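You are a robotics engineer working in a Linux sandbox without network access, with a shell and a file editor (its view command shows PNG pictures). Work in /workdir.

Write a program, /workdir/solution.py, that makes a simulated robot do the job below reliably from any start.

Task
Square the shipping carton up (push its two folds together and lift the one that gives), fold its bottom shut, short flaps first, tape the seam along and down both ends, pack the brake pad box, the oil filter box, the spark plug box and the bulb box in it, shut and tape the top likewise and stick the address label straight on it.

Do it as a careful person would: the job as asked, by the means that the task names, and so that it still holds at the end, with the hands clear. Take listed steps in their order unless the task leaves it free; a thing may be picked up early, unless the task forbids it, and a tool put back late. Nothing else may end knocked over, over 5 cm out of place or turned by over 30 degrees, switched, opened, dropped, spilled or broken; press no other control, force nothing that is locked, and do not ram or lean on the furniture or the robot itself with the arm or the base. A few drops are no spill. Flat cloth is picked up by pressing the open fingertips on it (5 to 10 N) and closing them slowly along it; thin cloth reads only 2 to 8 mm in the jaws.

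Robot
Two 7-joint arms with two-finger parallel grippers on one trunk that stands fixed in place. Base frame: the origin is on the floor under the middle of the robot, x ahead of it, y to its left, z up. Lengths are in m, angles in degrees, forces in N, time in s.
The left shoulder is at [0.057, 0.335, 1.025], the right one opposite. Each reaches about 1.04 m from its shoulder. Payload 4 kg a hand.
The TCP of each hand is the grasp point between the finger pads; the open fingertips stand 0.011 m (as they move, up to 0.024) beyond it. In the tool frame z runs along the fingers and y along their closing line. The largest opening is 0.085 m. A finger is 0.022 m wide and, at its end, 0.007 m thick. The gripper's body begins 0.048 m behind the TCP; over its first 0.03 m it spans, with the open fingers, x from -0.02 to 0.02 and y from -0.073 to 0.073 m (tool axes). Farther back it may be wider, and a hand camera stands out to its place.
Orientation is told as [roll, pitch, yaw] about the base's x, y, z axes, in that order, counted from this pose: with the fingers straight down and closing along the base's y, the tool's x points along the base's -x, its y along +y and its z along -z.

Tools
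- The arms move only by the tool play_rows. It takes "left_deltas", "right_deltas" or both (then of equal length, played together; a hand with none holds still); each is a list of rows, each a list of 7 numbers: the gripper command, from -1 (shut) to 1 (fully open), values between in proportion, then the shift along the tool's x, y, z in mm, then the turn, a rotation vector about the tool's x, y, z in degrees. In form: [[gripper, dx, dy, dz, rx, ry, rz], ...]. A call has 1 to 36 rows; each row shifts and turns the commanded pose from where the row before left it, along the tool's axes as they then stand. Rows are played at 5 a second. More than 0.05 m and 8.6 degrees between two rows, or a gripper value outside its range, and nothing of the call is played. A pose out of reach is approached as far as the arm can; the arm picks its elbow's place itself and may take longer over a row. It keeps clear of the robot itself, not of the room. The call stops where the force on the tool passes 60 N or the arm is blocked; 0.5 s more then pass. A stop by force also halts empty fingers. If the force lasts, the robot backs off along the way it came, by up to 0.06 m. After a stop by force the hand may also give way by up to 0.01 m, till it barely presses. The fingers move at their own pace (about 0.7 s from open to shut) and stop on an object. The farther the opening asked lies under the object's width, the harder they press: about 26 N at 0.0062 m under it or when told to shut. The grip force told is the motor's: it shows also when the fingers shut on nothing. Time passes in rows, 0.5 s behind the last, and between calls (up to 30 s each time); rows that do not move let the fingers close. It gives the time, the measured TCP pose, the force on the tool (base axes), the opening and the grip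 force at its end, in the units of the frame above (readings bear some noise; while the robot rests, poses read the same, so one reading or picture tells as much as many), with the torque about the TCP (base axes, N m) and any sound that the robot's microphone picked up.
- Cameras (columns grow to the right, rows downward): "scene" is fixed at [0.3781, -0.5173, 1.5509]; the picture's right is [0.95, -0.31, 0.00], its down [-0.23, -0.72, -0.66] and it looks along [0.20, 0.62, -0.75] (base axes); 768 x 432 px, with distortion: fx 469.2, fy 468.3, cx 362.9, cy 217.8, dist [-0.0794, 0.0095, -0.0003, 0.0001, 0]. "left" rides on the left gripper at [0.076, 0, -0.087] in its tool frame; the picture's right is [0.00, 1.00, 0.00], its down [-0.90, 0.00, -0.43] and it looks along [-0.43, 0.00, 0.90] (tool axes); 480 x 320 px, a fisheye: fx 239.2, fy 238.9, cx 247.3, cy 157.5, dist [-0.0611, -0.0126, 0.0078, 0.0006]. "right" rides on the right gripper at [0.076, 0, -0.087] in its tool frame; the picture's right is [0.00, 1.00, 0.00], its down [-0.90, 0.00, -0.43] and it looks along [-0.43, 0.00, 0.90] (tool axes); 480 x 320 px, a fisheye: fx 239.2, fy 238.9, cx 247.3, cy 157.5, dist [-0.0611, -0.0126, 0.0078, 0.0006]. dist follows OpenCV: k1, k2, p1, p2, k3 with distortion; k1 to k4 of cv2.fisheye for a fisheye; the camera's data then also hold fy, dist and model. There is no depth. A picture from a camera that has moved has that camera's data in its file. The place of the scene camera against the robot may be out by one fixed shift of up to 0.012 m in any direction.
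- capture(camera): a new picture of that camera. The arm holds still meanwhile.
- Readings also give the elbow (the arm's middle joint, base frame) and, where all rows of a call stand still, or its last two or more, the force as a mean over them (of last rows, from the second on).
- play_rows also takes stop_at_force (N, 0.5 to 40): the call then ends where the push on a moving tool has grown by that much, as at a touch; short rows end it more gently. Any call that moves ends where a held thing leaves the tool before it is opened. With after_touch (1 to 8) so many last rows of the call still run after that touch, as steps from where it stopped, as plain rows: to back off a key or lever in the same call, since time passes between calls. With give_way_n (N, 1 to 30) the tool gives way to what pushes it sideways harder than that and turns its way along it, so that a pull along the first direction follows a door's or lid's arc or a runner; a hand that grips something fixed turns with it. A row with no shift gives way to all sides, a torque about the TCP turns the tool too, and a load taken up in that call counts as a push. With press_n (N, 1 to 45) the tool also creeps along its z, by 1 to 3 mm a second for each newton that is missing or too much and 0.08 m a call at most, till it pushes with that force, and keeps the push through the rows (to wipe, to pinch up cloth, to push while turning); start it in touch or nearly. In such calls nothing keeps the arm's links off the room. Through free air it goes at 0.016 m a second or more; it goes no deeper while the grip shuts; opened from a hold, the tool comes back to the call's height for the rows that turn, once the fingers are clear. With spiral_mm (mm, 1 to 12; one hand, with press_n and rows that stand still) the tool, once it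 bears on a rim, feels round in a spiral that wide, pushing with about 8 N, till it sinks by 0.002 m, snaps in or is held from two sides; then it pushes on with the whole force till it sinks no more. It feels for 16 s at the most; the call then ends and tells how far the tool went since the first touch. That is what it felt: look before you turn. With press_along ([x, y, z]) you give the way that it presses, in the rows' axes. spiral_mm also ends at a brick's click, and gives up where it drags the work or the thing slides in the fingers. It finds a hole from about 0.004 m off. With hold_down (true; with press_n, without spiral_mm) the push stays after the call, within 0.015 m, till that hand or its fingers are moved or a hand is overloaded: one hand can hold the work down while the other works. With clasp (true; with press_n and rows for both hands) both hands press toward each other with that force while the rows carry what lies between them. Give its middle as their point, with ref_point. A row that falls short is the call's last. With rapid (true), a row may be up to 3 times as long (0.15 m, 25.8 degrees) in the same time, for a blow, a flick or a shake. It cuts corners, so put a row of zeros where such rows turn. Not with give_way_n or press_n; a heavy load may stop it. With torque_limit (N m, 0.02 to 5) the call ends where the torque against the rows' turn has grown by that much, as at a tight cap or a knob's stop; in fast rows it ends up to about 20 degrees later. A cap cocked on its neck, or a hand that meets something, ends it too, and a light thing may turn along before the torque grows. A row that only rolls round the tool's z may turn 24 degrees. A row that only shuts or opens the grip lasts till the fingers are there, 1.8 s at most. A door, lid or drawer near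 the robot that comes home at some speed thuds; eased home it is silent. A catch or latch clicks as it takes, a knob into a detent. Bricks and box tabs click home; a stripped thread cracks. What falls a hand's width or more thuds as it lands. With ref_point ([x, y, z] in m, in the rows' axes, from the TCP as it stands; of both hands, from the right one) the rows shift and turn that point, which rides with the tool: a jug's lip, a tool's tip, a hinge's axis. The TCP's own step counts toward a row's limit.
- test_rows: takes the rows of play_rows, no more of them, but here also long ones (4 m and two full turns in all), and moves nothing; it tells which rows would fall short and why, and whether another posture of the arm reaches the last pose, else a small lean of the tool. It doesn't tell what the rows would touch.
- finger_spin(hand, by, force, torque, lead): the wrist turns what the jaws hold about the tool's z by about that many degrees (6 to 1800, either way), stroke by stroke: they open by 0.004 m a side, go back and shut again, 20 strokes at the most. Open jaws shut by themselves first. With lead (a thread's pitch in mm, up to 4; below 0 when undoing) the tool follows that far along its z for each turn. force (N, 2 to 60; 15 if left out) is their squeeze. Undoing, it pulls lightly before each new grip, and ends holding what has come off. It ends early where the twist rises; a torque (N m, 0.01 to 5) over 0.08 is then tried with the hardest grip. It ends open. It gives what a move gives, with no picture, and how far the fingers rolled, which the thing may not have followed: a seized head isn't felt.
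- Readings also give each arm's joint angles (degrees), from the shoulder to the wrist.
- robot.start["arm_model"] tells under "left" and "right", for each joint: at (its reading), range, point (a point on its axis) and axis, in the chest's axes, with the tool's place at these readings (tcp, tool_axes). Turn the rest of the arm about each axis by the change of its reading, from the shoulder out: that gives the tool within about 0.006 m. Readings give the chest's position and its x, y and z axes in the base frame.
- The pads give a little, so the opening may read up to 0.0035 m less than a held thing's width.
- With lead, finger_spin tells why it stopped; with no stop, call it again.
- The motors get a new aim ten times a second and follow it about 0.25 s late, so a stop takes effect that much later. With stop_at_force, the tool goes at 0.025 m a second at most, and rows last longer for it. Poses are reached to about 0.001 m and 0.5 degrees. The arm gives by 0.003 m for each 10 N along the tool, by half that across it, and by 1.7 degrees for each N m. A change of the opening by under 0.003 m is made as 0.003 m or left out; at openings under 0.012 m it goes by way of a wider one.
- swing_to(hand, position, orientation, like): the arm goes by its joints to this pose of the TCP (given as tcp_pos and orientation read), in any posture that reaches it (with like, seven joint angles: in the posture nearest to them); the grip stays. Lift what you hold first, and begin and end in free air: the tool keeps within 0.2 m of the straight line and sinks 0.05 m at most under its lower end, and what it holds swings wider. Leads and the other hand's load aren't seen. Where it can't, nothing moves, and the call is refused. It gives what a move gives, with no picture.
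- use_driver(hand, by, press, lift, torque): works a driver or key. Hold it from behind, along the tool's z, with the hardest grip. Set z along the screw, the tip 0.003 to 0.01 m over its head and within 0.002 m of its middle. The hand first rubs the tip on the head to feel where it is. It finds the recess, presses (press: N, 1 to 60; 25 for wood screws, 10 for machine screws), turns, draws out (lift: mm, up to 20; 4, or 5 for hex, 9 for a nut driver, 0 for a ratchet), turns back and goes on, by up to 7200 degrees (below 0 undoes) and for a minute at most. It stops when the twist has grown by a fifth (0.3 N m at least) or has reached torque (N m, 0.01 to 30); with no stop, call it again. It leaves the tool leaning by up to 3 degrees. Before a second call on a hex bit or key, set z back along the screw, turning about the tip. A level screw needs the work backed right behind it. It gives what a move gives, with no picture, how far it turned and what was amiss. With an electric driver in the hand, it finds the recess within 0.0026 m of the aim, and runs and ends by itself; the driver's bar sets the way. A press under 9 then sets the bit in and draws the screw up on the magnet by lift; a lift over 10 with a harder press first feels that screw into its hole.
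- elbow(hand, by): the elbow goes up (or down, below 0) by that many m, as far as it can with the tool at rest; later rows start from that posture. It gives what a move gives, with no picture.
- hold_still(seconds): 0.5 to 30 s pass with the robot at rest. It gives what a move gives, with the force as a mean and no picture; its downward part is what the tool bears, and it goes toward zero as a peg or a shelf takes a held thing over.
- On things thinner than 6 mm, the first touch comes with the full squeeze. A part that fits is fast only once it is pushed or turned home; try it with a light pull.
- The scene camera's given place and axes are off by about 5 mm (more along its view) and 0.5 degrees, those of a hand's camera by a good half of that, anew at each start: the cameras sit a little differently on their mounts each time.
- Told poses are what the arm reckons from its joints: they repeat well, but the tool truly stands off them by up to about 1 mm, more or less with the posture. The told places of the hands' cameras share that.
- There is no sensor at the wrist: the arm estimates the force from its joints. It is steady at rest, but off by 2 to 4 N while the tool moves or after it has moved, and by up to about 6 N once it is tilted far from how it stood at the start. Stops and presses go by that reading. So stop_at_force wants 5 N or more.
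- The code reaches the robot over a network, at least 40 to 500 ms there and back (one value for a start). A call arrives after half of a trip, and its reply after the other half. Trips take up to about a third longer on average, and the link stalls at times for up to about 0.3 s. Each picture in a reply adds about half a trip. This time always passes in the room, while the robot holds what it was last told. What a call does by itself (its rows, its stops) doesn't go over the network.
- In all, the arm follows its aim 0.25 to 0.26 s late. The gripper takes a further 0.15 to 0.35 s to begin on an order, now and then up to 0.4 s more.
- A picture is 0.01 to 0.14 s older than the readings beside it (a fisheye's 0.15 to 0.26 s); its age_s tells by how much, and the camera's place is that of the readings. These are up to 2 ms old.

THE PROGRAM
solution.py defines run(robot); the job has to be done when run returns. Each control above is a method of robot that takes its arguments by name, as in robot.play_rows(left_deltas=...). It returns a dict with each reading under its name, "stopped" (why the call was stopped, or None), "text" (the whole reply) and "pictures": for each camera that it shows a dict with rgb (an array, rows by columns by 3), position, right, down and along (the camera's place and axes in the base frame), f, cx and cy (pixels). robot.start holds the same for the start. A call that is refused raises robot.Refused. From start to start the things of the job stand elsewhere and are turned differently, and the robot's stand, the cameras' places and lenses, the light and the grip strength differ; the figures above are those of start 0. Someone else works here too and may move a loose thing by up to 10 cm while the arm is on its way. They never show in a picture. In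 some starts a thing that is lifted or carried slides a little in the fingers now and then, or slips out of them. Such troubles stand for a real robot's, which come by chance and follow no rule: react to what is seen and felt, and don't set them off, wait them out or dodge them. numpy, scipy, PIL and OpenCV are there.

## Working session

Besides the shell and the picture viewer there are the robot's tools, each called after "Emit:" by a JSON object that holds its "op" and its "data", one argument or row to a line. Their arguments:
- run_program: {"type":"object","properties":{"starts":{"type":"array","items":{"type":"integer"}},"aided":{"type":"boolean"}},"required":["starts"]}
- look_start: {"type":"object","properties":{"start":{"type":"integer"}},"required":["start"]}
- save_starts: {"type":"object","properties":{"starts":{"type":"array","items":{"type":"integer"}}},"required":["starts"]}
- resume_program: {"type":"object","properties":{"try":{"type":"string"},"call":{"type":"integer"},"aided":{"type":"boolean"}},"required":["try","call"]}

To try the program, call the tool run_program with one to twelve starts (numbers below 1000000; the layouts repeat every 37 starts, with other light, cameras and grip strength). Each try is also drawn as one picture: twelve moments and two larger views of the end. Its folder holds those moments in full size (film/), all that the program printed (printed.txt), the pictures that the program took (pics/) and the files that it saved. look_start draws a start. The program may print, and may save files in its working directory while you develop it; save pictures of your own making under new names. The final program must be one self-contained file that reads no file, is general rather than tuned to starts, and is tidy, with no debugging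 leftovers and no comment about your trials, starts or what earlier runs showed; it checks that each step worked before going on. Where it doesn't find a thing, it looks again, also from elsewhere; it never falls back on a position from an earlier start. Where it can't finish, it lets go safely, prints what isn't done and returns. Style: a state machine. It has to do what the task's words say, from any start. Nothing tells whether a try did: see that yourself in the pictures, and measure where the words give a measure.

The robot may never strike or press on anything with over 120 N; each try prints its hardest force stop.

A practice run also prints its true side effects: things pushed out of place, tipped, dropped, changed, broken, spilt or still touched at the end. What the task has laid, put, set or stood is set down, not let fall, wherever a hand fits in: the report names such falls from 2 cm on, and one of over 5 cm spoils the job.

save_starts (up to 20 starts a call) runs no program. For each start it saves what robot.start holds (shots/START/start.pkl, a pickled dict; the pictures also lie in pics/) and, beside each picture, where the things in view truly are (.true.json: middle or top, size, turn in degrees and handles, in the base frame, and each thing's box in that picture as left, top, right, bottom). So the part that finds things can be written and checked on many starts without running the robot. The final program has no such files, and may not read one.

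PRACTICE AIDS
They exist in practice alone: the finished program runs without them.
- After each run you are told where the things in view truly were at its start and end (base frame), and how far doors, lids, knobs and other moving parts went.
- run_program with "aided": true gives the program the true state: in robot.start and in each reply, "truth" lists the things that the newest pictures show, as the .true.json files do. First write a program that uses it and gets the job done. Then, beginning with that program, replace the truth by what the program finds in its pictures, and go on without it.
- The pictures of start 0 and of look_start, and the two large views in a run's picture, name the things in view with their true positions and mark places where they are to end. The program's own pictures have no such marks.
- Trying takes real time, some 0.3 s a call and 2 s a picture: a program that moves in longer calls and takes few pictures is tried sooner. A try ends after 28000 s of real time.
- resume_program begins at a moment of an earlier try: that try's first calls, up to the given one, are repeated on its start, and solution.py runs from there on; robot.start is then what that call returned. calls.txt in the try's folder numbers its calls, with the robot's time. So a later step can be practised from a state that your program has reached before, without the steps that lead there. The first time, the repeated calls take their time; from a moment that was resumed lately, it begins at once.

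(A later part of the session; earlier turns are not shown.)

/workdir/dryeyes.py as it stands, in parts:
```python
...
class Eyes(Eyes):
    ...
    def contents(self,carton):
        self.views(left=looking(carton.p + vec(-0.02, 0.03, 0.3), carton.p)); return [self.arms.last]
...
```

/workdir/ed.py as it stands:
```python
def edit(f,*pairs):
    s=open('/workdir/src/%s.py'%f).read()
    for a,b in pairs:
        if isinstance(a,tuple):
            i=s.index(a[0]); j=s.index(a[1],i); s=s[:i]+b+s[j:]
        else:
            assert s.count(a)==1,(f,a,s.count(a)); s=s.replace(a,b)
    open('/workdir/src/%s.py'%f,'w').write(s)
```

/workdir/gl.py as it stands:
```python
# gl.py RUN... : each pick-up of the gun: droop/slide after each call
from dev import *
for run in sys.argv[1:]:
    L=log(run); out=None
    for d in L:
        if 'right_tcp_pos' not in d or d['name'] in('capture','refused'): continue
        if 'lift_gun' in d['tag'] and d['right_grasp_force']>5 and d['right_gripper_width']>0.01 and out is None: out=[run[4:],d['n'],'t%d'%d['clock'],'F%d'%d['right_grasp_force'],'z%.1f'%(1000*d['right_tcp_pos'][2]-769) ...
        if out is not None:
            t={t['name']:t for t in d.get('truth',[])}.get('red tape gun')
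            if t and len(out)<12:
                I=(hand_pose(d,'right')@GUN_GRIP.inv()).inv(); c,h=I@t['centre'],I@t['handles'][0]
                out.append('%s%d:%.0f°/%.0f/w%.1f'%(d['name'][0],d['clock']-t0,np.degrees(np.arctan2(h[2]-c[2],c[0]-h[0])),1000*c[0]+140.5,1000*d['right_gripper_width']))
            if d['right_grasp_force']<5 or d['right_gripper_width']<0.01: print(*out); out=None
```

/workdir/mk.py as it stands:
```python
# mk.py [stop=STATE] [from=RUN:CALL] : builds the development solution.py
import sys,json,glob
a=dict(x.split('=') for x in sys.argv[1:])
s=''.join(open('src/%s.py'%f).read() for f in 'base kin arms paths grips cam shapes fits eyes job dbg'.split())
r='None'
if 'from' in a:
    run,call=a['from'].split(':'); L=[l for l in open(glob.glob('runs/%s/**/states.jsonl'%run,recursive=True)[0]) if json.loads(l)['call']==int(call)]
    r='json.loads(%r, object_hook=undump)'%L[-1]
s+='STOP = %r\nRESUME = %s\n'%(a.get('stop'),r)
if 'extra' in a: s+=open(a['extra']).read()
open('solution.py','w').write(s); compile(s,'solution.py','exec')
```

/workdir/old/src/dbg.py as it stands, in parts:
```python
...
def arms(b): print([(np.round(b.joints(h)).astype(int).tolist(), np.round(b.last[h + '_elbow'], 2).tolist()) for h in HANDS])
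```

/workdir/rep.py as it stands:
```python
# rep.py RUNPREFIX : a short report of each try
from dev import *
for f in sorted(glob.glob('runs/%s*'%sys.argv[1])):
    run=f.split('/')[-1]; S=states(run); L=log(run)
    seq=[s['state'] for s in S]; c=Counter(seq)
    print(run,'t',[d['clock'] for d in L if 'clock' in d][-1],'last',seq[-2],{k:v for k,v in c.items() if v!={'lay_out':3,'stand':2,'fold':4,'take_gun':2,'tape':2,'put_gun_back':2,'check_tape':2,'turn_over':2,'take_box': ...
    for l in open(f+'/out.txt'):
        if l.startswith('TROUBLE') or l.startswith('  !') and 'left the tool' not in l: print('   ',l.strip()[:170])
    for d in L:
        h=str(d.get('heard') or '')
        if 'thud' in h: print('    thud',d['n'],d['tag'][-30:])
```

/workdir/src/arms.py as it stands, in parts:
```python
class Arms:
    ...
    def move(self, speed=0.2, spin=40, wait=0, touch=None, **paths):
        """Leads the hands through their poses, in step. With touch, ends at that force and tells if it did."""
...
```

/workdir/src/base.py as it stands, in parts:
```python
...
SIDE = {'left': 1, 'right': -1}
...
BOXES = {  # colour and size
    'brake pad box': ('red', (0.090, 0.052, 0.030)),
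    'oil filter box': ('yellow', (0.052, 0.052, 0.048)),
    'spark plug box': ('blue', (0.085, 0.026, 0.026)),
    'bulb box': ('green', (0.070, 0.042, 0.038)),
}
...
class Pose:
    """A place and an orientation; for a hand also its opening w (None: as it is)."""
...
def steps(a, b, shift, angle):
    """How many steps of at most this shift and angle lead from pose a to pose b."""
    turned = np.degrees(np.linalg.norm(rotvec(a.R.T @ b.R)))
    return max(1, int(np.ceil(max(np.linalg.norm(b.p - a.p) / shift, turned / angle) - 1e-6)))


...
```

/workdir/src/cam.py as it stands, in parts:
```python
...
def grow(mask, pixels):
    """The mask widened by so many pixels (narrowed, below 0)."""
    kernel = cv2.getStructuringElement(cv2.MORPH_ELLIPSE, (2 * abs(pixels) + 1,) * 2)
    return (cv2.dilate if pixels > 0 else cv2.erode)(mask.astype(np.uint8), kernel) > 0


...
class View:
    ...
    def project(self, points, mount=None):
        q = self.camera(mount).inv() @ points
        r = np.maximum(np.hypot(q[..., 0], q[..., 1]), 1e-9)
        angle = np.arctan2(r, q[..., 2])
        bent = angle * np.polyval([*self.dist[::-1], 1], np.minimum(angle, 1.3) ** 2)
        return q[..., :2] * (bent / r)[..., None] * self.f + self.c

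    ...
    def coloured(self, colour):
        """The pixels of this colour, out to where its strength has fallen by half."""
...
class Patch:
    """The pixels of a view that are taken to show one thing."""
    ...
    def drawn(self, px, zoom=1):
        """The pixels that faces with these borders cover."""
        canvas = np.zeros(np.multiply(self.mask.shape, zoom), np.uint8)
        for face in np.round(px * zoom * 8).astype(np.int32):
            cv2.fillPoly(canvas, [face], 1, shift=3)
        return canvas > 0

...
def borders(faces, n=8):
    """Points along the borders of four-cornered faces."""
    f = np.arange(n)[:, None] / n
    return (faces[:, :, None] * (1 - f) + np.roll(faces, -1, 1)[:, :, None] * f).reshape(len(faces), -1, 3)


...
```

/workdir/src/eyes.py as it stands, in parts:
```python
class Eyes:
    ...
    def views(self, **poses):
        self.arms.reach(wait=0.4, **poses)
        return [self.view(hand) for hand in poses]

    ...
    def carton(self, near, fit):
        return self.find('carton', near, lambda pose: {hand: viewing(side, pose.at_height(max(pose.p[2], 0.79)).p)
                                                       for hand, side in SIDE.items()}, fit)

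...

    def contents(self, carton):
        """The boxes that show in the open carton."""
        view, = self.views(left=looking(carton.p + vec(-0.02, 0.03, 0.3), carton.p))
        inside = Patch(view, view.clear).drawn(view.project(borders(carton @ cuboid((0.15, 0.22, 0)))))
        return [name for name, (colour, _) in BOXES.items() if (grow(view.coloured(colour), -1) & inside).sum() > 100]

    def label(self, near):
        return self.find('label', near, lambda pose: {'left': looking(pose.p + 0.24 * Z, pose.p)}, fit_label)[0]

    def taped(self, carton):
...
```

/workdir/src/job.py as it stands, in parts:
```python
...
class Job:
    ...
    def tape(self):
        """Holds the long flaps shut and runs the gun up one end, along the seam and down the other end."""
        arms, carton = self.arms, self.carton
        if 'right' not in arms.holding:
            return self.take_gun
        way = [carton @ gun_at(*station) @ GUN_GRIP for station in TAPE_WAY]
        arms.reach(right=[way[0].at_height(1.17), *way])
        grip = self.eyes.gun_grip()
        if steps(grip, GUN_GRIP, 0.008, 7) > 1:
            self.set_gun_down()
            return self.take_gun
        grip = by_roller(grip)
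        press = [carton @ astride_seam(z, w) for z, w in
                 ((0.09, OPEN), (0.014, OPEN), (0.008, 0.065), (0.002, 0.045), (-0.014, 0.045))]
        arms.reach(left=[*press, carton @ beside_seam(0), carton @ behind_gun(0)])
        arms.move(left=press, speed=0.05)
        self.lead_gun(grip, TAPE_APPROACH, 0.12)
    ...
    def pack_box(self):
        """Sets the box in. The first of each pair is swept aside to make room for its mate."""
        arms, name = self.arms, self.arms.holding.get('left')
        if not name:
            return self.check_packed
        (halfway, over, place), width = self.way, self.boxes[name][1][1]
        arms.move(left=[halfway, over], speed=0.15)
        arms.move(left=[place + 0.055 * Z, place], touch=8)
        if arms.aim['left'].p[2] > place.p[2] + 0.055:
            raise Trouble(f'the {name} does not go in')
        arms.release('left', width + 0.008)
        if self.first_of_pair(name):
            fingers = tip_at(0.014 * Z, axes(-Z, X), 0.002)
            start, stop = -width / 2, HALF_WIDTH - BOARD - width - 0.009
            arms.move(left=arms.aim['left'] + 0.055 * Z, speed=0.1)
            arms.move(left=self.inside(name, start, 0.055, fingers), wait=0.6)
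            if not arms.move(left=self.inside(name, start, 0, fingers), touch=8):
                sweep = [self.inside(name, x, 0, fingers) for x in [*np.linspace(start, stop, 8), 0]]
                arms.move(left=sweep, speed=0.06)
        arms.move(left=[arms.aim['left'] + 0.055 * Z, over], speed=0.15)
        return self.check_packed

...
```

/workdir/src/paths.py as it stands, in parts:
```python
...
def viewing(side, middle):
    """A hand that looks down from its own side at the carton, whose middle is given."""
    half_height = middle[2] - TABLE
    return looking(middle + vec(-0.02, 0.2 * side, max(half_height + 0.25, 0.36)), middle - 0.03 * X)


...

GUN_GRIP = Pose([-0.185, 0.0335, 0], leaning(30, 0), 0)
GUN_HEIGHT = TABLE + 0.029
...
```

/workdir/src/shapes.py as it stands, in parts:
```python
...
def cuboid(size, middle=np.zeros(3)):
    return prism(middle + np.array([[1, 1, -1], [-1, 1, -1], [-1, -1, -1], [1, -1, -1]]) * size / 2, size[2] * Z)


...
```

View /workdir/v/a.png

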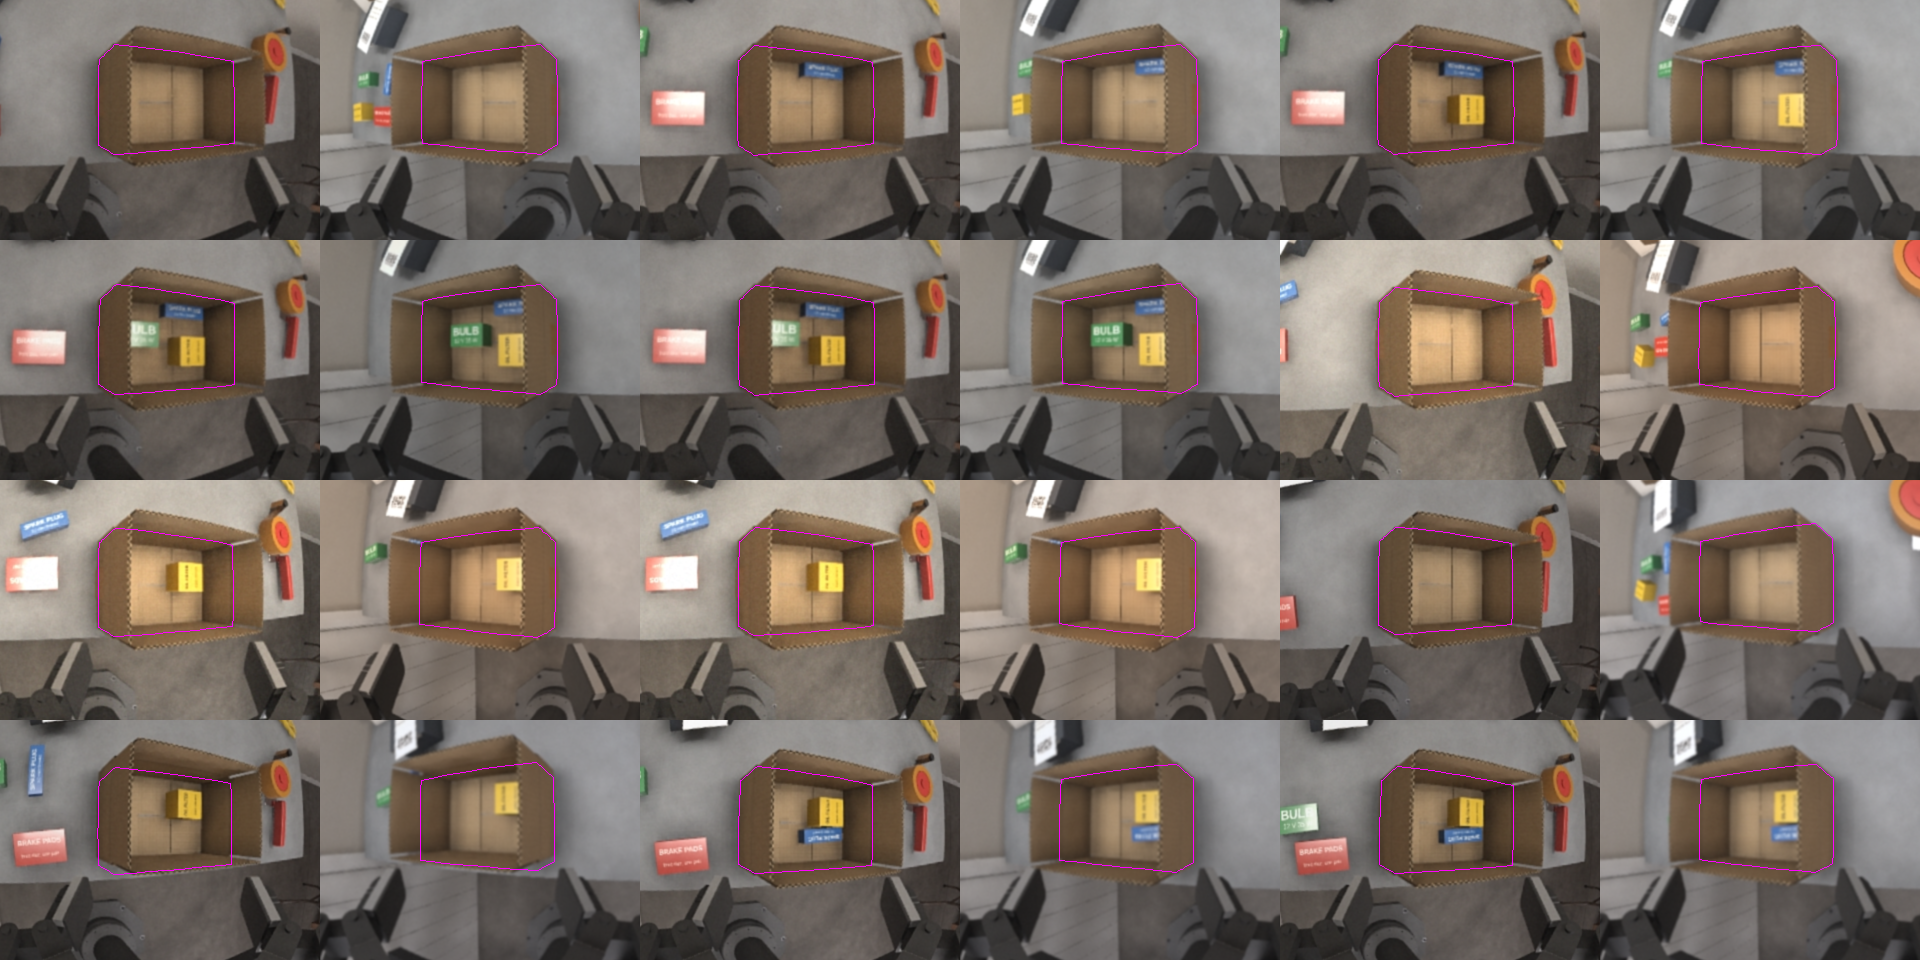

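```bash
cd /workdir && grep -h -E "see .* box|astray" runs/059_start32/out.txt | cut -c1-170 | tail -32; python3 gl.py 059_start14 059_start32 059_start22 | cut -c1-200
```

```text
   astray 13 0.0
   astray 23 0.0
   see 35 brake pad box [0.6402, 0.2198, 0.755, 91.0362] [0.09 0.05 0.03] 0.99 | true ([0.64, 0.22, 0.755], 91.0, 0, '')
   see 37 oil filter box [0.6153, 0.3311, 0.764, -22.2957] [0.05 0.05 0.05] 0.96 | true ([0.615, 0.332, 0.764], -112.0, 0, '')
   see 39 spark plug box [0.7219, 0.2045, 0.753, 108.2639] [0.08 0.03 0.03] 0.96 | true ([0.722, 0.204, 0.753], -71.0, 0, '')
   see 41 bulb box [0.7184, 0.3783, 0.759, 97.6597] [0.07 0.04 0.04] 0.95 | true ([0.719, 0.377, 0.759], -81.0, 0, '')
   astray 95 0.0
   see 190 brake pad box [0.6401, 0.2197, 0.755, 90.7474] [0.09 0.05 0.03] 0.98 | true ([0.64, 0.22, 0.755], 91.0, 0, '')
   see 192 oil filter box [0.6151, 0.3315, 0.764, -21.4981] [0.05 0.05 0.05] 0.97 | true ([0.615, 0.332, 0.764], -112.0, 0, '')
   see 194 spark plug box [0.7222, 0.2041, 0.753, 108.2628] [0.08 0.03 0.03] 0.96 | true ([0.722, 0.204, 0.753], -71.0, 0, '')
   see 196 bulb box [0.7181, 0.3782, 0.759, -81.8024] [0.07 0.04 0.04] 0.96 | true ([0.719, 0.377, 0.759], -81.0, 0, '')
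   astray 199 0.0
   see 217 brake pad box [0.64, 0.2201, 0.755, 91.181] [0.09 0.05 0.03] 0.98 | true ([0.64, 0.22, 0.755], 91.0, 0, '')
   see 219 oil filter box [0.6151, 0.3315, 0.764, -21.4981] [0.05 0.05 0.05] 0.0 | true ([0.636, -0.057, 0.771], -1.0, 0, '')
   see 221 oil filter box [0.6151, 0.3315, 0.764, -21.4981] [0.05 0.05 0.05] 0.0 | true ([0.636, -0.057, 0.771], -1.0, 0, '')
   see 223 oil filter box [0.6151, 0.3315, 0.764, -21.4981] [0.05 0.05 0.05] 0.0 | true ([0.636, -0.057, 0.771], -1.0, 0, '')
   see 225 oil filter box [0.6151, 0.3315, 0.764, -21.4981] [0.05 0.05 0.05] 0.0 | true ([0.636, -0.057, 0.771], -1.0, 0, '')
   see 233 brake pad box [0.64, 0.2199, 0.755, 91.6011] [0.09 0.05 0.03] 0.98 | true ([0.64, 0.22, 0.755], 91.0, 0, '')
   see 235 oil filter box [0.6151, 0.3315, 0.764, -21.4981] [0.05 0.05 0.05] 0.0 | true ([0.636, -0.057, 0.771], -1.0, 0, '')
   see 237 oil filter box [0.6151, 0.3315, 0.764, -21.4981] [0.05 0.05 0.05] 0.0 | true ([0.636, -0.057, 0.771], -1.0, 0, '')
   see 239 oil filter box [0.6151, 0.3315, 0.764, -21.4981] [0.05 0.05 0.05] 0.0 | true ([0.636, -0.057, 0.771], -1.0, 0, '')
   see 241 oil filter box [0.6151, 0.3315, 0.764, -21.4981] [0.05 0.05 0.05] 0.0 | true ([0.636, -0.057, 0.771], -1.0, 0, '')
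start14 97 t231 F39 z-2.1 p0:0°/2/w22.0 p2:-0°/2/w22.0 p4:-0°/3/w22.0 s10:0°/3/w22.0 s14:1°/2/w22.0 p15:0°/2/w22.0 p18:1°/2/w22.0
start32 97 t194 F37 z-1.0 p0:0°/1/w22.0 p1:-1°/0/w22.0 p3:-0°/-0/w22.0 s8:0°/-1/w22.0 s13:0°/-0/w22.0 p14:0°/-1/w22.0 p16:0°/-1/w22.0
start22 98 t198 F22 z-0.6 p0:-0°/-1/w22.0 p1:1°/-1/w22.0 p3:0°/-0/w22.0 s9:1°/-0/w22.0 s14:1°/-2/w22.0 p15:1°/-1/w22.0 p18:1°/-1/w22.0
start22 321 t696 F22 z0.6 p0:0°/1/w22.0 p1:11°/3/w22.0 p4:11°/3/w22.0 s10:11°/3/w22.0 s14:12°/2/w22.0 p15:12°/3/w22.0 p20:11°/3/w22.0
start22 345 t748 F23 z0.0 p0:-0°/1/w22.0 p1:11°/3/w22.0 p4:11°/4/w22.0 s10:12°/3/w22.0 s15:11°/3/w22.0 p16:11°/3/w22.0 p21:11°/4/w22.0
start22 369 t801 F22 z0.1 p0:0°/1/w22.0 p1:11°/3/w22.0 p4:12°/3/w22.0 s9:11°/3/w22.0 s14:11°/3/w22.0 p15:11°/3/w22.0 p20:11°/3/w22.0
start22 393 t853 F22 z0.1 p0:0°/1/w22.0 p1:11°/3/w22.0 p4:11°/4/w22.0 s10:12°/3/w22.0 s15:11°/2/w22.0 p16:11°/2/w22.0 p21:11°/4/w22.0
start22 417 t905 F22 z0.0 p0:-0°/2/w22.0 p1:11°/4/w22.0 p4:11°/4/w22.0 s9:11°/4/w22.0 s14:11°/3/w22.0 p15:11°/3/w22.0 p20:11°/4/w22.0
start22 441 t958 F23 z0.0 p0:-0°/0/w22.0 p1:11°/3/w22.0 p4:12°/4/w22.0 s10:11°/4/w22.0 s15:11°/3/w22.0 p16:11°/3/w22.0 p21:11°/4/w22.0
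start22 465 t1010 F22 z-1.2 p0:-0°/1/w22.0 p1:6°/3/w22.0 p4:11°/4/w22.0 s11:11°/4/w22.0 s15:11°/4/w22.0 p16:11°/3/w22.0 p22:10°/4/w22.0
start22 489 t1064 F23 z0.3 p0:-0°/1/w22.0 p1:11°/4/w22.0 p4:11°/3/w22.0 s10:11°/4/w22.0 s15:12°/3/w22.0 p15:12°/2/w22.0 p21:11°/4/w22.0
```

```bash
cd /workdir && cat > e1.py <<'E'
from ed import *
edit('eyes',(("    def contents(self, carton):","    def label(self, near):"),'''    def contents(self, carton):
        """The boxes that show in the open carton."""
        found = set()
        for view in self.views(**{hand: viewing(side, carton.p) for hand, side in SIDE.items()}):
            inside = Patch(view, view.clear).drawn(view.project(borders(carton @ cuboid((0.15, 0.22, 0.1)))))
            found |= {name for name in BOXES if (grow(view.coloured(BOXES[name][0]), -1) & inside).sum() > 60}
        return found

'''))
edit('job',("if not arms.move(left=self.inside(name, start, 0, fingers), touch=8):","if not arms.move(left=self.inside(name, start, 0, fingers), touch=25):"),
 ("if steps(grip, GUN_GRIP, 0.008, 7) > 1:","if steps(grip, GUN_GRIP, 0.012, 15) > 1:"))
edit('paths',("GUN_GRIP = Pose([-0.185,","GUN_GRIP = Pose([-0.1825,"))
E
python3 e1.py && python3 mk.py && python3 gl.py 058_start11 058_start12 058_start13 058_start15 058_start16 058_start9 | cut -c1-170; cat dryeyes.py | head -60
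```

```text
start11 97 t197 F27 z0.2 p0:0°/3/w22.0 p1:0°/2/w22.0 p4:0°/3/w22.0 s10:0°/3/w22.0 s15:0°/3/w22.0 p16:1°/3/w22.0 p18:0°/4/w22.0
start12 97 t214 F34 z-1.4 p0:0°/4/w21.8 p1:-0°/4/w21.8 p4:0°/4/w21.8 s10:4°/5/w21.8 s14:4°/6/w21.8 p15:4°/5/w21.8 p18:4°/5/w21.8
start13 99 t199 F37 z-0.3 p0:0°/3/w22.1 p1:9°/3/w22.1 p4:8°/4/w22.1 s9:9°/3/w22.1 s14:9°/4/w22.1 p15:9°/4/w22.1 p20:9°/4/w22.1
start13 122 t246 F38 z-0.1 p0:0°/3/w22.1 p1:-0°/2/w22.1 p4:-0°/3/w22.1 p8:0°/3/w22.1 p11:-0°/4/w22.1 p14:-0°/3/w22.1 p16:1°/3/w22.1
start15 87 t196 F39 z-1.8 p0:-0°/4/w22.0 p1:0°/3/w22.0 p4:0°/4/w22.0 s9:0°/4/w22.0 s13:-0°/3/w22.0 p14:0°/4/w22.0 p17:0°/4/w22.0
start16 101 t214 F31 z0.7 p0:-0°/3/w21.8 p1:7°/5/w21.8 p3:9°/5/w21.8 s13:9°/6/w21.8 p14:9°/5/w21.8 s24:10°/6/w21.8 p25:10°/5/w21.8
start16 124 t266 F31 z-0.8 p0:0°/3/w21.8 p1:4°/5/w21.8 p3:4°/5/w21.8 s13:4°/4/w21.8 p14:4°/4/w21.8 p17:4°/5/w21.8 p21:4°/5/w21.8
start9 106 t209 F24 z-0.7 p0:-0°/4/w22.0 p1:-0°/3/w22.0 p3:-0°/4/w22.0 s13:-0°/3/w22.0 p13:-0°/3/w22.0 p16:0°/3/w22.0 p20:0°/3/w22.0
class Dummy:
    def patch(self,*a): return None
gun_patch=box_patch=label_patch=lambda *a: None
def _grasp(self,hand,name,w,width): self.move(**{hand:self.aim[hand].jaws(w)}); self.holding[hand]=self.last=name
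Arms.grasp=_grasp
_pause=Arms.pause
def pause(self,s): _pause(self,s); e=self.robot.job.eyes; e.shear=90; e.flaps=(50,90,50,90) if s<10 else (0,0,0,0)
Arms.pause=pause
class Eyes(Eyes):
    shear=2; was=False
    def view(self,h): return Dummy()
    def expect(self,*a): pass
    def survey(self):
        L=LAY[N]; C=level(*L['flat']); flat=level(L['edge']+0.16,C.p[1],TABLE)
        for q in (False,True): self.views(**{hand: surveying(side, flat.p, q) for hand, side in SIDE.items()})
        return L['edge'],C,level(*L['gun']),level(*L['label']),{k:(level(*v),BOXES[k][1]) for k,v in L['boxes'].items()}
    def find(self,what,near,stations,fit):
        if self.robot.job.upright!=self.was: self.was=True; self.flaps=(0,0,0,0)
        if fit is fit_lying: self.form=lying_shape(self.shear)
        if fit is fit_standing: self.form=carton_shape(self.flaps)
        self.views(**stations(near))
        if getattr(fit,'func',0) is fit_rolled:
            self.form=carton_shape(); return near,{0.79:0,0.86:180}.get(round(near.p[2],2),90)
        return near,([self.shear] if fit is fit_lying else self.flaps if fit is fit_standing else BOXES[what][1] if what in BOXES else False)
    def gun_grip(self): self.flaps=(90,)*4; return GUN_GRIP.turned(Y,-float(os.environ.get('DROOP',0)))
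    def taped(self,carton): self.views(**{hand: carton @ facing_end(side) for hand, side in SIDE.items()}); return 1

    def contents(self,carton):
        self.views(left=looking(carton.p + vec(-0.02, 0.03, 0.3), carton.p)); return [self.arms.last]
free_end=lambda *a: HALF_WIDTH/2
```

Emit:
{"op": "run_program", "data": {
  "starts": [14,16,22,32],
  "aided": true
}}

```text
start 14: the program ran to its end; ended at 988 s after 415 calls; force stops 0; side effects: none; picture: runs/060_start14/film.png
truly, at the start (base frame, m): shipping carton middle [0.561, -0.008, 0.742], turned -83.0 degrees; brake pad box middle [0.51, 0.242, 0.755], turned -91.0 degrees; shipping carton inside top [0.519, -0.013, 0.818], turned -83.0 degrees; oil filter box middle [0.522, 0.36, 0.764], turned -85.0 degrees; spark plug box middle [0.61, 0.226, 0.753], turned 170.0 degrees; bulb box middle [0.619, 0.342, 0.759], turned -89.0 degrees; address label middle [0.77, 0.264, 0.815], turned -120.0 degrees; shipping carton back bottom flap middle [0.493, -0.168, 0.751], turned to 0.0 degrees (shut 90.0, open 0.0); shipping carton back wall middle [0.579, -0.157, 0.751], turned to 178.0 degrees (shut 90.0, open 0.0); shipping carton right bottom flap middle [0.501, -0.202, 0.744], turned to -0.0 degrees (shut 90.0, open 0.0); shipping carton right wall middle [0.583, -0.192, 0.744], turned to 2.0 degrees (shut 90.0, open 0.0); shipping carton front bottom flap middle [0.475, -0.019, 0.742], turned to 0.0 degrees (shut 90.0, open 0.0); shipping carton back top flap middle [0.665, -0.147, 0.751], turned to 0.0 degrees (shut 90.0, open 0.0); shipping carton left bottom flap middle [0.475, 0.016, 0.748], turned to 0.0 degrees (shut 90.0, open 0.0); shipping carton left wall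 middle [0.556, 0.027, 0.748], turned to 2.0 degrees (shut 90.0, open 0.0); shipping carton right top flap middle [0.665, -0.182, 0.744], turned to -0.0 degrees (shut 90.0, open 0.0)
truly, at the end (base frame, m): shipping carton middle [0.621, -0.092, 0.79], turned -90.0 degrees; address label middle [0.583, -0.093, 0.84], turned 179.0 degrees; red tape gun middle [0.641, -0.419, 0.769], turned -15.0 degrees; shipping carton left top flap middle [0.545, -0.018, 0.834], turned to 90.0 degrees (shut 90.0, open 0.0); shipping carton back top flap middle [0.506, -0.091, 0.838], turned to 90.2 degrees (shut 90.0, open 0.0); shipping carton right wall middle [0.544, -0.203, 0.79], turned to 89.8 degrees (shut 90.0, open 0.0); shipping carton right top flap middle [0.544, -0.165, 0.834], turned to 90.0 degrees (shut 90.0, open 0.0); shipping carton front top flap middle [0.583, -0.092, 0.838], turned to 90.3 degrees (shut 90.0, open 0.0); shipping carton back wall middle [0.468, -0.091, 0.79], turned to 90.2 degrees (shut 90.0, open 0.0); label feeder middle [0.761, 0.266, 0.777], turned -120.0 degrees
truly, parts that move: shipping carton back bottom flap turns from 90 (shut) to 0 (open) degrees: 0 at the start, 0 to 90.3 on the way, 90 at the end; shipping carton back wall turns from 90 (shut) to 0 (open) degrees: 178 at the start, 47.5 to 178 on the way, 90.2 at the end; shipping carton right bottom flap turns from 90 (shut) to 0 (open) degrees: -0 at the start, -0 to 94.2 on the way, 89.7 at the end; shipping carton right wall turns from 90 (shut) to 0 (open) degrees: 2 at the start, 2 to 132.5 on the way, 89.8 at the end; shipping carton front bottom flap turns from 90 (shut) to 0 (open) degrees: 0 at the start, 0 to 90.3 on the way, 90 at the end; shipping carton back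 top flap turns from 90 (shut) to 0 (open) degrees: 0 at the start, -1.5 to 90.3 on the way, 90.2 at the end; shipping carton left bottom flap turns from 90 (shut) to 0 (open) degrees: 0 at the start, 0 to 104.9 on the way, 89.7 at the end; shipping carton left wall turns from 90 (shut) to 0 (open) degrees: 2 at the start, 2 to 132.5 on the way, 89.8 at the end

start 16: the program ran to its end; ended at 910 s after 425 calls; force stops 0; side effects: none; picture: runs/060_start16/film.png
truly, at the start (base frame, m): shipping carton middle [0.605, 0.014, 0.742], turned -90.0 degrees; brake pad box middle [0.514, 0.213, 0.755], turned -60.0 degrees; shipping carton inside top [0.563, 0.014, 0.818], turned -90.0 degrees; oil filter box middle [0.531, 0.355, 0.764], turned -93.0 degrees; spark plug box middle [0.62, 0.167, 0.753], turned 16.0 degrees; bulb box middle [0.617, 0.294, 0.759], turned -67.0 degrees; address label middle [0.763, 0.235, 0.815], turned -98.0 degrees; shipping carton back bottom flap middle [0.518, -0.136, 0.751], turned to 0.0 degrees (shut 90.0, open 0.0); shipping carton right bottom flap middle [0.522, -0.171, 0.744], turned to -0.0 degrees (shut 90.0, open 0.0); shipping carton front bottom flap middle [0.519, 0.014, 0.742], turned to 0.0 degrees (shut 90.0, open 0.0); shipping carton left bottom flap middle [0.523, 0.049, 0.748], turned to 0.0 degrees (shut 90.0, open 0.0); shipping carton back wall middle [0.605, -0.136, 0.751], turned to 178.0 degrees (shut 90.0, open 0.0); shipping carton right wall middle [0.605, -0.171, 0.744], turned to 2.0 degrees (shut 90.0, open 0.0); shipping carton left wall middle [0.605, 0.049, 0.748], turned to 2.0 degrees (shut 90.0, open 0.0); shipping carton back top flap middle [0.691, -0.136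, 0.751], turned to 0.0 degrees (shut 90.0, open 0.0); shipping carton right top flap middle [0.687, -0.171, 0.744], turned to -0.0 degrees (shut 90.0, open 0.0)
truly, at the end (base frame, m): shipping carton middle [0.617, -0.112, 0.79], turned -90.0 degrees; address label middle [0.582, -0.114, 0.84], turned -180.0 degrees; red tape gun middle [0.636, -0.429, 0.769], turned -19.0 degrees; shipping carton left top flap middle [0.54, -0.038, 0.834], turned to 90.0 degrees (shut 90.0, open 0.0); shipping carton right wall middle [0.54, -0.223, 0.79], turned to 89.8 degrees (shut 90.0, open 0.0); shipping carton back top flap middle [0.501, -0.112, 0.838], turned to 90.2 degrees (shut 90.0, open 0.0); shipping carton right top flap middle [0.54, -0.185, 0.834], turned to 90.0 degrees (shut 90.0, open 0.0); shipping carton front top flap middle [0.579, -0.112, 0.838], turned to 90.3 degrees (shut 90.0, open 0.0); shipping carton back wall middle [0.463, -0.112, 0.79], turned to 90.2 degrees (shut 90.0, open 0.0); label feeder middle [0.752, 0.237, 0.777], turned -98.0 degrees
truly, parts that move: shipping carton back bottom flap turns from 90 (shut) to 0 (open) degrees: 0 at the start, 0 to 90.3 on the way, 90 at the end; shipping carton right bottom flap turns from 90 (shut) to 0 (open) degrees: -0 at the start, -0 to 93.4 on the way, 89.7 at the end; shipping carton front bottom flap turns from 90 (shut) to 0 (open) degrees: 0 at the start, 0 to 90.3 on the way, 90 at the end; shipping carton left bottom flap turns from 90 (shut) to 0 (open) degrees: 0 at the start, 0 to 105.2 on the way, 89.7 at the end; shipping carton back wall turns from 90 (shut) to 0 (open) degrees: 178 at the start, 47.1 to 178 on the way, 90.2 at the end; shipping carton right wall turns from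 90 (shut) to 0 (open) degrees: 2 at the start, 2 to 132.9 on the way, 89.8 at the end; shipping carton left wall turns from 90 (shut) to 0 (open) degrees: 2 at the start, 2 to 132.9 on the way, 89.8 at the end; shipping carton back top flap turns from 90 (shut) to 0 (open) degrees: 0 at the start, -4.9 to 90.3 on the way, 90.2 at the end

start 22: the program ran to its end; ended at 890 s after 418 calls; force stops 0; side effects: none; picture: runs/060_start22/film.png
truly, at the start (base frame, m): shipping carton middle [0.566, 0.021, 0.742], turned -94.0 degrees; brake pad box middle [0.507, 0.211, 0.755], turned -8.0 degrees; shipping carton inside top [0.524, 0.024, 0.818], turned -94.0 degrees; oil filter box middle [0.498, 0.314, 0.764], turned -93.0 degrees; spark plug box middle [0.604, 0.234, 0.753], turned -99.0 degrees; bulb box middle [0.597, 0.336, 0.759], turned -71.0 degrees; address label middle [0.742, 0.235, 0.815], turned -74.0 degrees; shipping carton back wall middle [0.555, -0.129, 0.751], turned to 178.0 degrees (shut 90.0, open 0.0); shipping carton back bottom flap middle [0.469, -0.122, 0.751], turned to 0.0 degrees (shut 90.0, open 0.0); shipping carton right wall middle [0.552, -0.164, 0.744], turned to 2.0 degrees (shut 90.0, open 0.0); shipping carton right bottom flap middle [0.47, -0.157, 0.744], turned to -0.0 degrees (shut 90.0, open 0.0); shipping carton back top flap middle [0.641, -0.136, 0.751], turned to 0.0 degrees (shut 90.0, open 0.0); shipping carton right top flap middle [0.634, -0.17, 0.744], turned to -0.0 degrees (shut 90.0, open 0.0); shipping carton front bottom flap middle [0.48, 0.027, 0.742], turned to 0.0 degrees (shut 90.0, open 0.0); shipping carton left wall middle [0.569, 0.056, 0.748], turned to 2.0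 degrees (shut 90.0, open 0.0); shipping carton left bottom flap middle [0.487, 0.062, 0.748], turned to 0.0 degrees (shut 90.0, open 0.0)
truly, at the end (base frame, m): shipping carton middle [0.62, -0.064, 0.79], turned -90.0 degrees; address label middle [0.579, -0.067, 0.84], turned 177.0 degrees; red tape gun middle [0.648, -0.355, 0.769], turned 13.0 degrees; shipping carton left top flap middle [0.544, 0.01, 0.834], turned to 89.9 degrees (shut 90.0, open 0.0); shipping carton right wall middle [0.542, -0.175, 0.79], turned to 89.9 degrees (shut 90.0, open 0.0); shipping carton back top flap middle [0.504, -0.063, 0.838], turned to 90.2 degrees (shut 90.0, open 0.0); shipping carton right top flap middle [0.542, -0.137, 0.834], turned to 89.9 degrees (shut 90.0, open 0.0); shipping carton front top flap middle [0.582, -0.064, 0.838], turned to 90.2 degrees (shut 90.0, open 0.0); shipping carton back wall middle [0.466, -0.063, 0.79], turned to 90.1 degrees (shut 90.0, open 0.0); label feeder middle [0.734, 0.231, 0.777], turned -77.0 degrees
truly, parts that move: shipping carton back wall turns from 90 (shut) to 0 (open) degrees: 178 at the start, 47.5 to 178 on the way, 90.1 at the end; shipping carton back bottom flap turns from 90 (shut) to 0 (open) degrees: 0 at the start, 0 to 90.3 on the way, 90 at the end; shipping carton right wall turns from 90 (shut) to 0 (open) degrees: 2 at the start, 2 to 132.5 on the way, 89.9 at the end; shipping carton right bottom flap turns from 90 (shut) to 0 (open) degrees: -0 at the start, -0 to 94 on the way, 89.7 at the end; shipping carton back top flap turns from 90 (shut) to 0 (open) degrees: 0 at the start, -5 to 90.3 on the way, 90.2 at the end; shipping carton right top flap turns from 90 (shut) to 0 (open) degrees: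 -0 at the start, -0 to 93.5 on the way, 89.9 at the end; shipping carton front bottom flap turns from 90 (shut) to 0 (open) degrees: 0 at the start, 0 to 90.3 on the way, 90 at the end; shipping carton left wall turns from 90 (shut) to 0 (open) degrees: 2 at the start, 2 to 132.5 on the way, 89.9 at the end

start 32: the program ran to its end; ended at 877 s after 436 calls; force stops 0; side effects: none; picture: runs/060_start32/film.png
truly, at the start (base frame, m): brake pad box middle [0.64, 0.22, 0.755], turned 91.0 degrees; shipping carton inside top [0.649, 0.027, 0.818], turned -100.0 degrees; oil filter box middle [0.615, 0.332, 0.764], turned -112.0 degrees; spark plug box middle [0.722, 0.204, 0.753], turned -71.0 degrees; bulb box middle [0.719, 0.377, 0.759], turned -81.0 degrees; address label middle [0.861, 0.202, 0.815], turned -108.0 degrees; shipping carton back bottom flap middle [0.58, -0.113, 0.751], turned to 0.0 degrees (shut 90.0, open 0.0); door middle [0.101, 0.522, 0.999], turned to 0.0 degrees (shut 0.0, open 100.0); shipping carton right bottom flap middle [0.577, -0.148, 0.744], turned to -0.0 degrees (shut 90.0, open 0.0); shipping carton left bottom flap middle [0.616, 0.069, 0.748], turned to 0.0 degrees (shut 90.0, open 0.0)
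truly, at the end (base frame, m): shipping carton middle [0.725, -0.101, 0.79], turned -90.0 degrees; address label middle [0.69, -0.102, 0.84], turned 180.0 degrees; red tape gun middle [0.736, -0.391, 0.769], turned 9.0 degrees; shipping carton left top flap middle [0.648, -0.027, 0.834], turned to 90.0 degrees (shut 90.0, open 0.0); shipping carton right wall middle [0.649, -0.212, 0.79], turned to 90.1 degrees (shut 90.0, open 0.0); shipping carton back top flap middle [0.61, -0.1, 0.838], turned to 90.2 degrees (shut 90.0, open 0.0); shipping carton right top flap middle [0.649, -0.174, 0.834], turned to 90.0 degrees (shut 90.0, open 0.0); shipping carton front top flap middle [0.687, -0.101, 0.838], turned to 90.3 degrees (shut 90.0, open 0.0); shipping carton back wall middle [0.572, -0.101, 0.79], turned to 89.9 degrees (shut 90.0, open 0.0); label feeder middle [0.85, 0.204, 0.777], turned -108.0 degrees
truly, parts that move: shipping carton back bottom flap turns from 90 (shut) to 0 (open) degrees: 0 at the start, 0 to 90.3 on the way, 90 at the end; door turns from 0 (shut) to 100 (open) degrees: 0 at the start, 0 to 0 on the way, 0 at the end; shipping carton right bottom flap turns from 90 (shut) to 0 (open) degrees: -0 at the start, -0 to 91.5 on the way, 89.7 at the end; shipping carton left bottom flap turns from 90 (shut) to 0 (open) degrees: 0 at the start, 0 to 104.1 on the way, 89.7 at the end; shipping carton right top flap turns from 90 (shut) to 0 (open) degrees: -0 at the start, -0 to 91.5 on the way, 90 at the end; shipping carton back top flap turns from 90 (shut) to 0 (open) degrees: 0 at the start, -1.3 to 90.3 on the way, 90.2 at the end; shipping carton right wall turns from 90 (shut) to 0 (open) degrees: 2 at the start, 2 to 132.6 on the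 way, 90.1 at the end; shipping carton back wall turns from 90 (shut) to 0 (open) degrees: 178 at the start, 47.4 to 178 on the way, 89.9 at the end
take_box: the oil filter box is not where it was
```

```bash
cd /workdir; python3 rep.py 060; python3 gl.py 060_start14 060_start16 060_start22 060_start32 | cut -c1-170; cat ends.py; cat things.py
```

```text
060_start14 t 987.1 last tidy_up {'lay_out': 2}
    ! 223 work:1563/state:1643/pack_box:1453  row 7 (left hand): the force on the tool changed by as much as was asked; the commanded pose now lies on the row's line, as far 
    ! 267 work:1563/state:1643/pack_box:1453  row 5 (left hand): the force on the tool changed by as much as was asked; the commanded pose now lies on the row's line, as far 
060_start16 t 909.7 last tidy_up {}
    ! 215 work:1563/state:1643/pack_box:1462  row 2 (left hand): the force on the tool changed by as much as was asked; the commanded pose now lies on the row's line, as far 
    ! 237 work:1563/state:1643/pack_box:1453  row 6 (left hand): the force on the tool changed by as much as was asked; the commanded pose now lies on the row's line, as far 
    ! 281 work:1563/state:1643/pack_box:1453  row 6 (left hand): the force on the tool changed by as much as was asked; the commanded pose now lies on the row's line, as far 
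060_start22 t 889.5 last tidy_up {}
    ! 235 work:1563/state:1643/pack_box:1462  row 2 (left hand): the force on the tool changed by as much as was asked; the commanded pose now lies on the row's line, as far 
    ! 255 work:1563/state:1643/pack_box:1453  row 6 (left hand): the force on the tool changed by as much as was asked; the commanded pose now lies on the row's line, as far 
    ! 275 work:1563/state:1643/pack_box:1453  row 6 (left hand): the force on the tool changed by as much as was asked; the commanded pose now lies on the row's line, as far 
060_start32 t 876.3 last tidy_up {'take_box': 5}
    TROUBLE 200 the oil filter box is not where it was [('take_box', 1430), ('expect', 1107)]
    ! 229 work:1563/state:1643/pack_box:1462  row 2 (left hand): the force on the tool changed by as much as was asked; the commanded pose now lies on the row's line, as far 
    ! 296 work:1563/state:1643/pack_box:1453  row 6 (left hand): the force on the tool changed by as much as was asked; the commanded pose now lies on the row's line, as far 
start14 88 t220 F39 z-0.4 p0:-0°/2/w22.0 p1:0°/2/w22.0 p4:-0°/2/w22.0 s10:-0°/1/w22.0 s14:0°/2/w22.0 p15:0°/1/w22.0 p19:0°/2/w22.0
start14 315 t748 F39 z0.2 p0:-0°/1/w22.0 p1:-1°/1/w22.0 p4:-0°/1/w22.0 s9:-0°/1/w22.0 s14:-0°/0/w22.0 p15:-1°/1/w22.0 p18:-0°/1/w22.0
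start16 98 t212 F30 z-0.2 p0:0°/1/w21.8 p1:0°/2/w21.8 p4:1°/1/w21.8 s9:0°/2/w21.8 s13:0°/2/w21.8 p14:0°/1/w21.8 p17:0°/1/w21.8
start16 329 t691 F31 z-0.1 p0:-0°/1/w21.8 p1:0°/1/w21.8 p3:-0°/1/w21.8 s9:-0°/1/w21.8 s14:-0°/1/w21.8 p15:-0°/1/w21.8 p17:-0°/1/w21.8
start22 97 t207 F22 z-1.0 p0:-0°/2/w22.0 p1:1°/2/w22.0 p4:0°/2/w22.0 s11:1°/2/w22.0 s16:1°/1/w22.0 p16:1°/2/w22.0 p19:1°/2/w22.0
start22 323 t674 F23 z0.5 p0:0°/1/w22.0 p1:2°/2/w22.0 p4:3°/2/w22.0 s9:3°/2/w22.0 s13:3°/1/w22.0 p14:3°/1/w22.0 p17:3°/1/w22.0
start32 97 t208 F37 z0.1 p0:-0°/1/w22.0 p1:0°/1/w22.0 p3:0°/1/w22.0 s9:-0°/-1/w22.0 s15:0°/-1/w22.0 p15:0°/-1/w22.0 p18:0°/-1/w22.0
start32 342 t683 F36 z0.6 p0:-0°/2/w22.0 p2:-0°/0/w22.0 p4:0°/1/w22.0 s9:0°/-0/w22.0 s14:-0°/-0/w22.0 p15:0°/-0/w22.0 p17:-0°/-0/w22.0
from dev import *
ims=[]
for run in sys.argv[1:]:
    for d in log(run):
        if d['name']=='capture' and re.search(r'check_tape:\d+/tape',d['tag']):
            im=rgb(run,d['n'])[20:260,90:400].copy(); cv2.putText(im,'%s %d %s'%(run[4:],d['n'],d['kw']['camera']),(5,15),0,0.5,(0,255,255)); ims.append(im)
tile(ims,4)
# things.py RUN [name-part ...] : where things moved, in the carton's frame when near it
from dev import *
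run=sys.argv[1]; last={}; C=None
for d in log(run):
    T={t['name']:t for t in d.get('truth',[]) if 'centre' in t}
    if 'shipping carton left wall' in T and 'shipping carton right wall' in T:
        a,b=(vec(*T['shipping carton %s wall'%s]['centre']) for s in SIDE); C=level(*(a+b)/2,np.degrees(np.arctan2(b[0]-a[0],a[1]-b[1])))
    for n,t in T.items():
        if any(w in n for w in sys.argv[2:]) and 'carton' not in n:
            k=np.r_[np.multiply(t['centre'],1000),t['yaw'],t['tilt']]
            if n not in last or abs(k-last[n]).max()>2.5:
                rel=C and np.linalg.norm(C.p-t['centre'])<0.13
                print(d['n'],d['tag'][-12:],n[:9],('in %s %d'%((1000*(C.inv()@t['centre'])).round().astype(int),wrap(t['yaw']-C.yaw,180)) if rel else k[:4].astype(int)),'tilt',t['tilt']); last[n]=k
```

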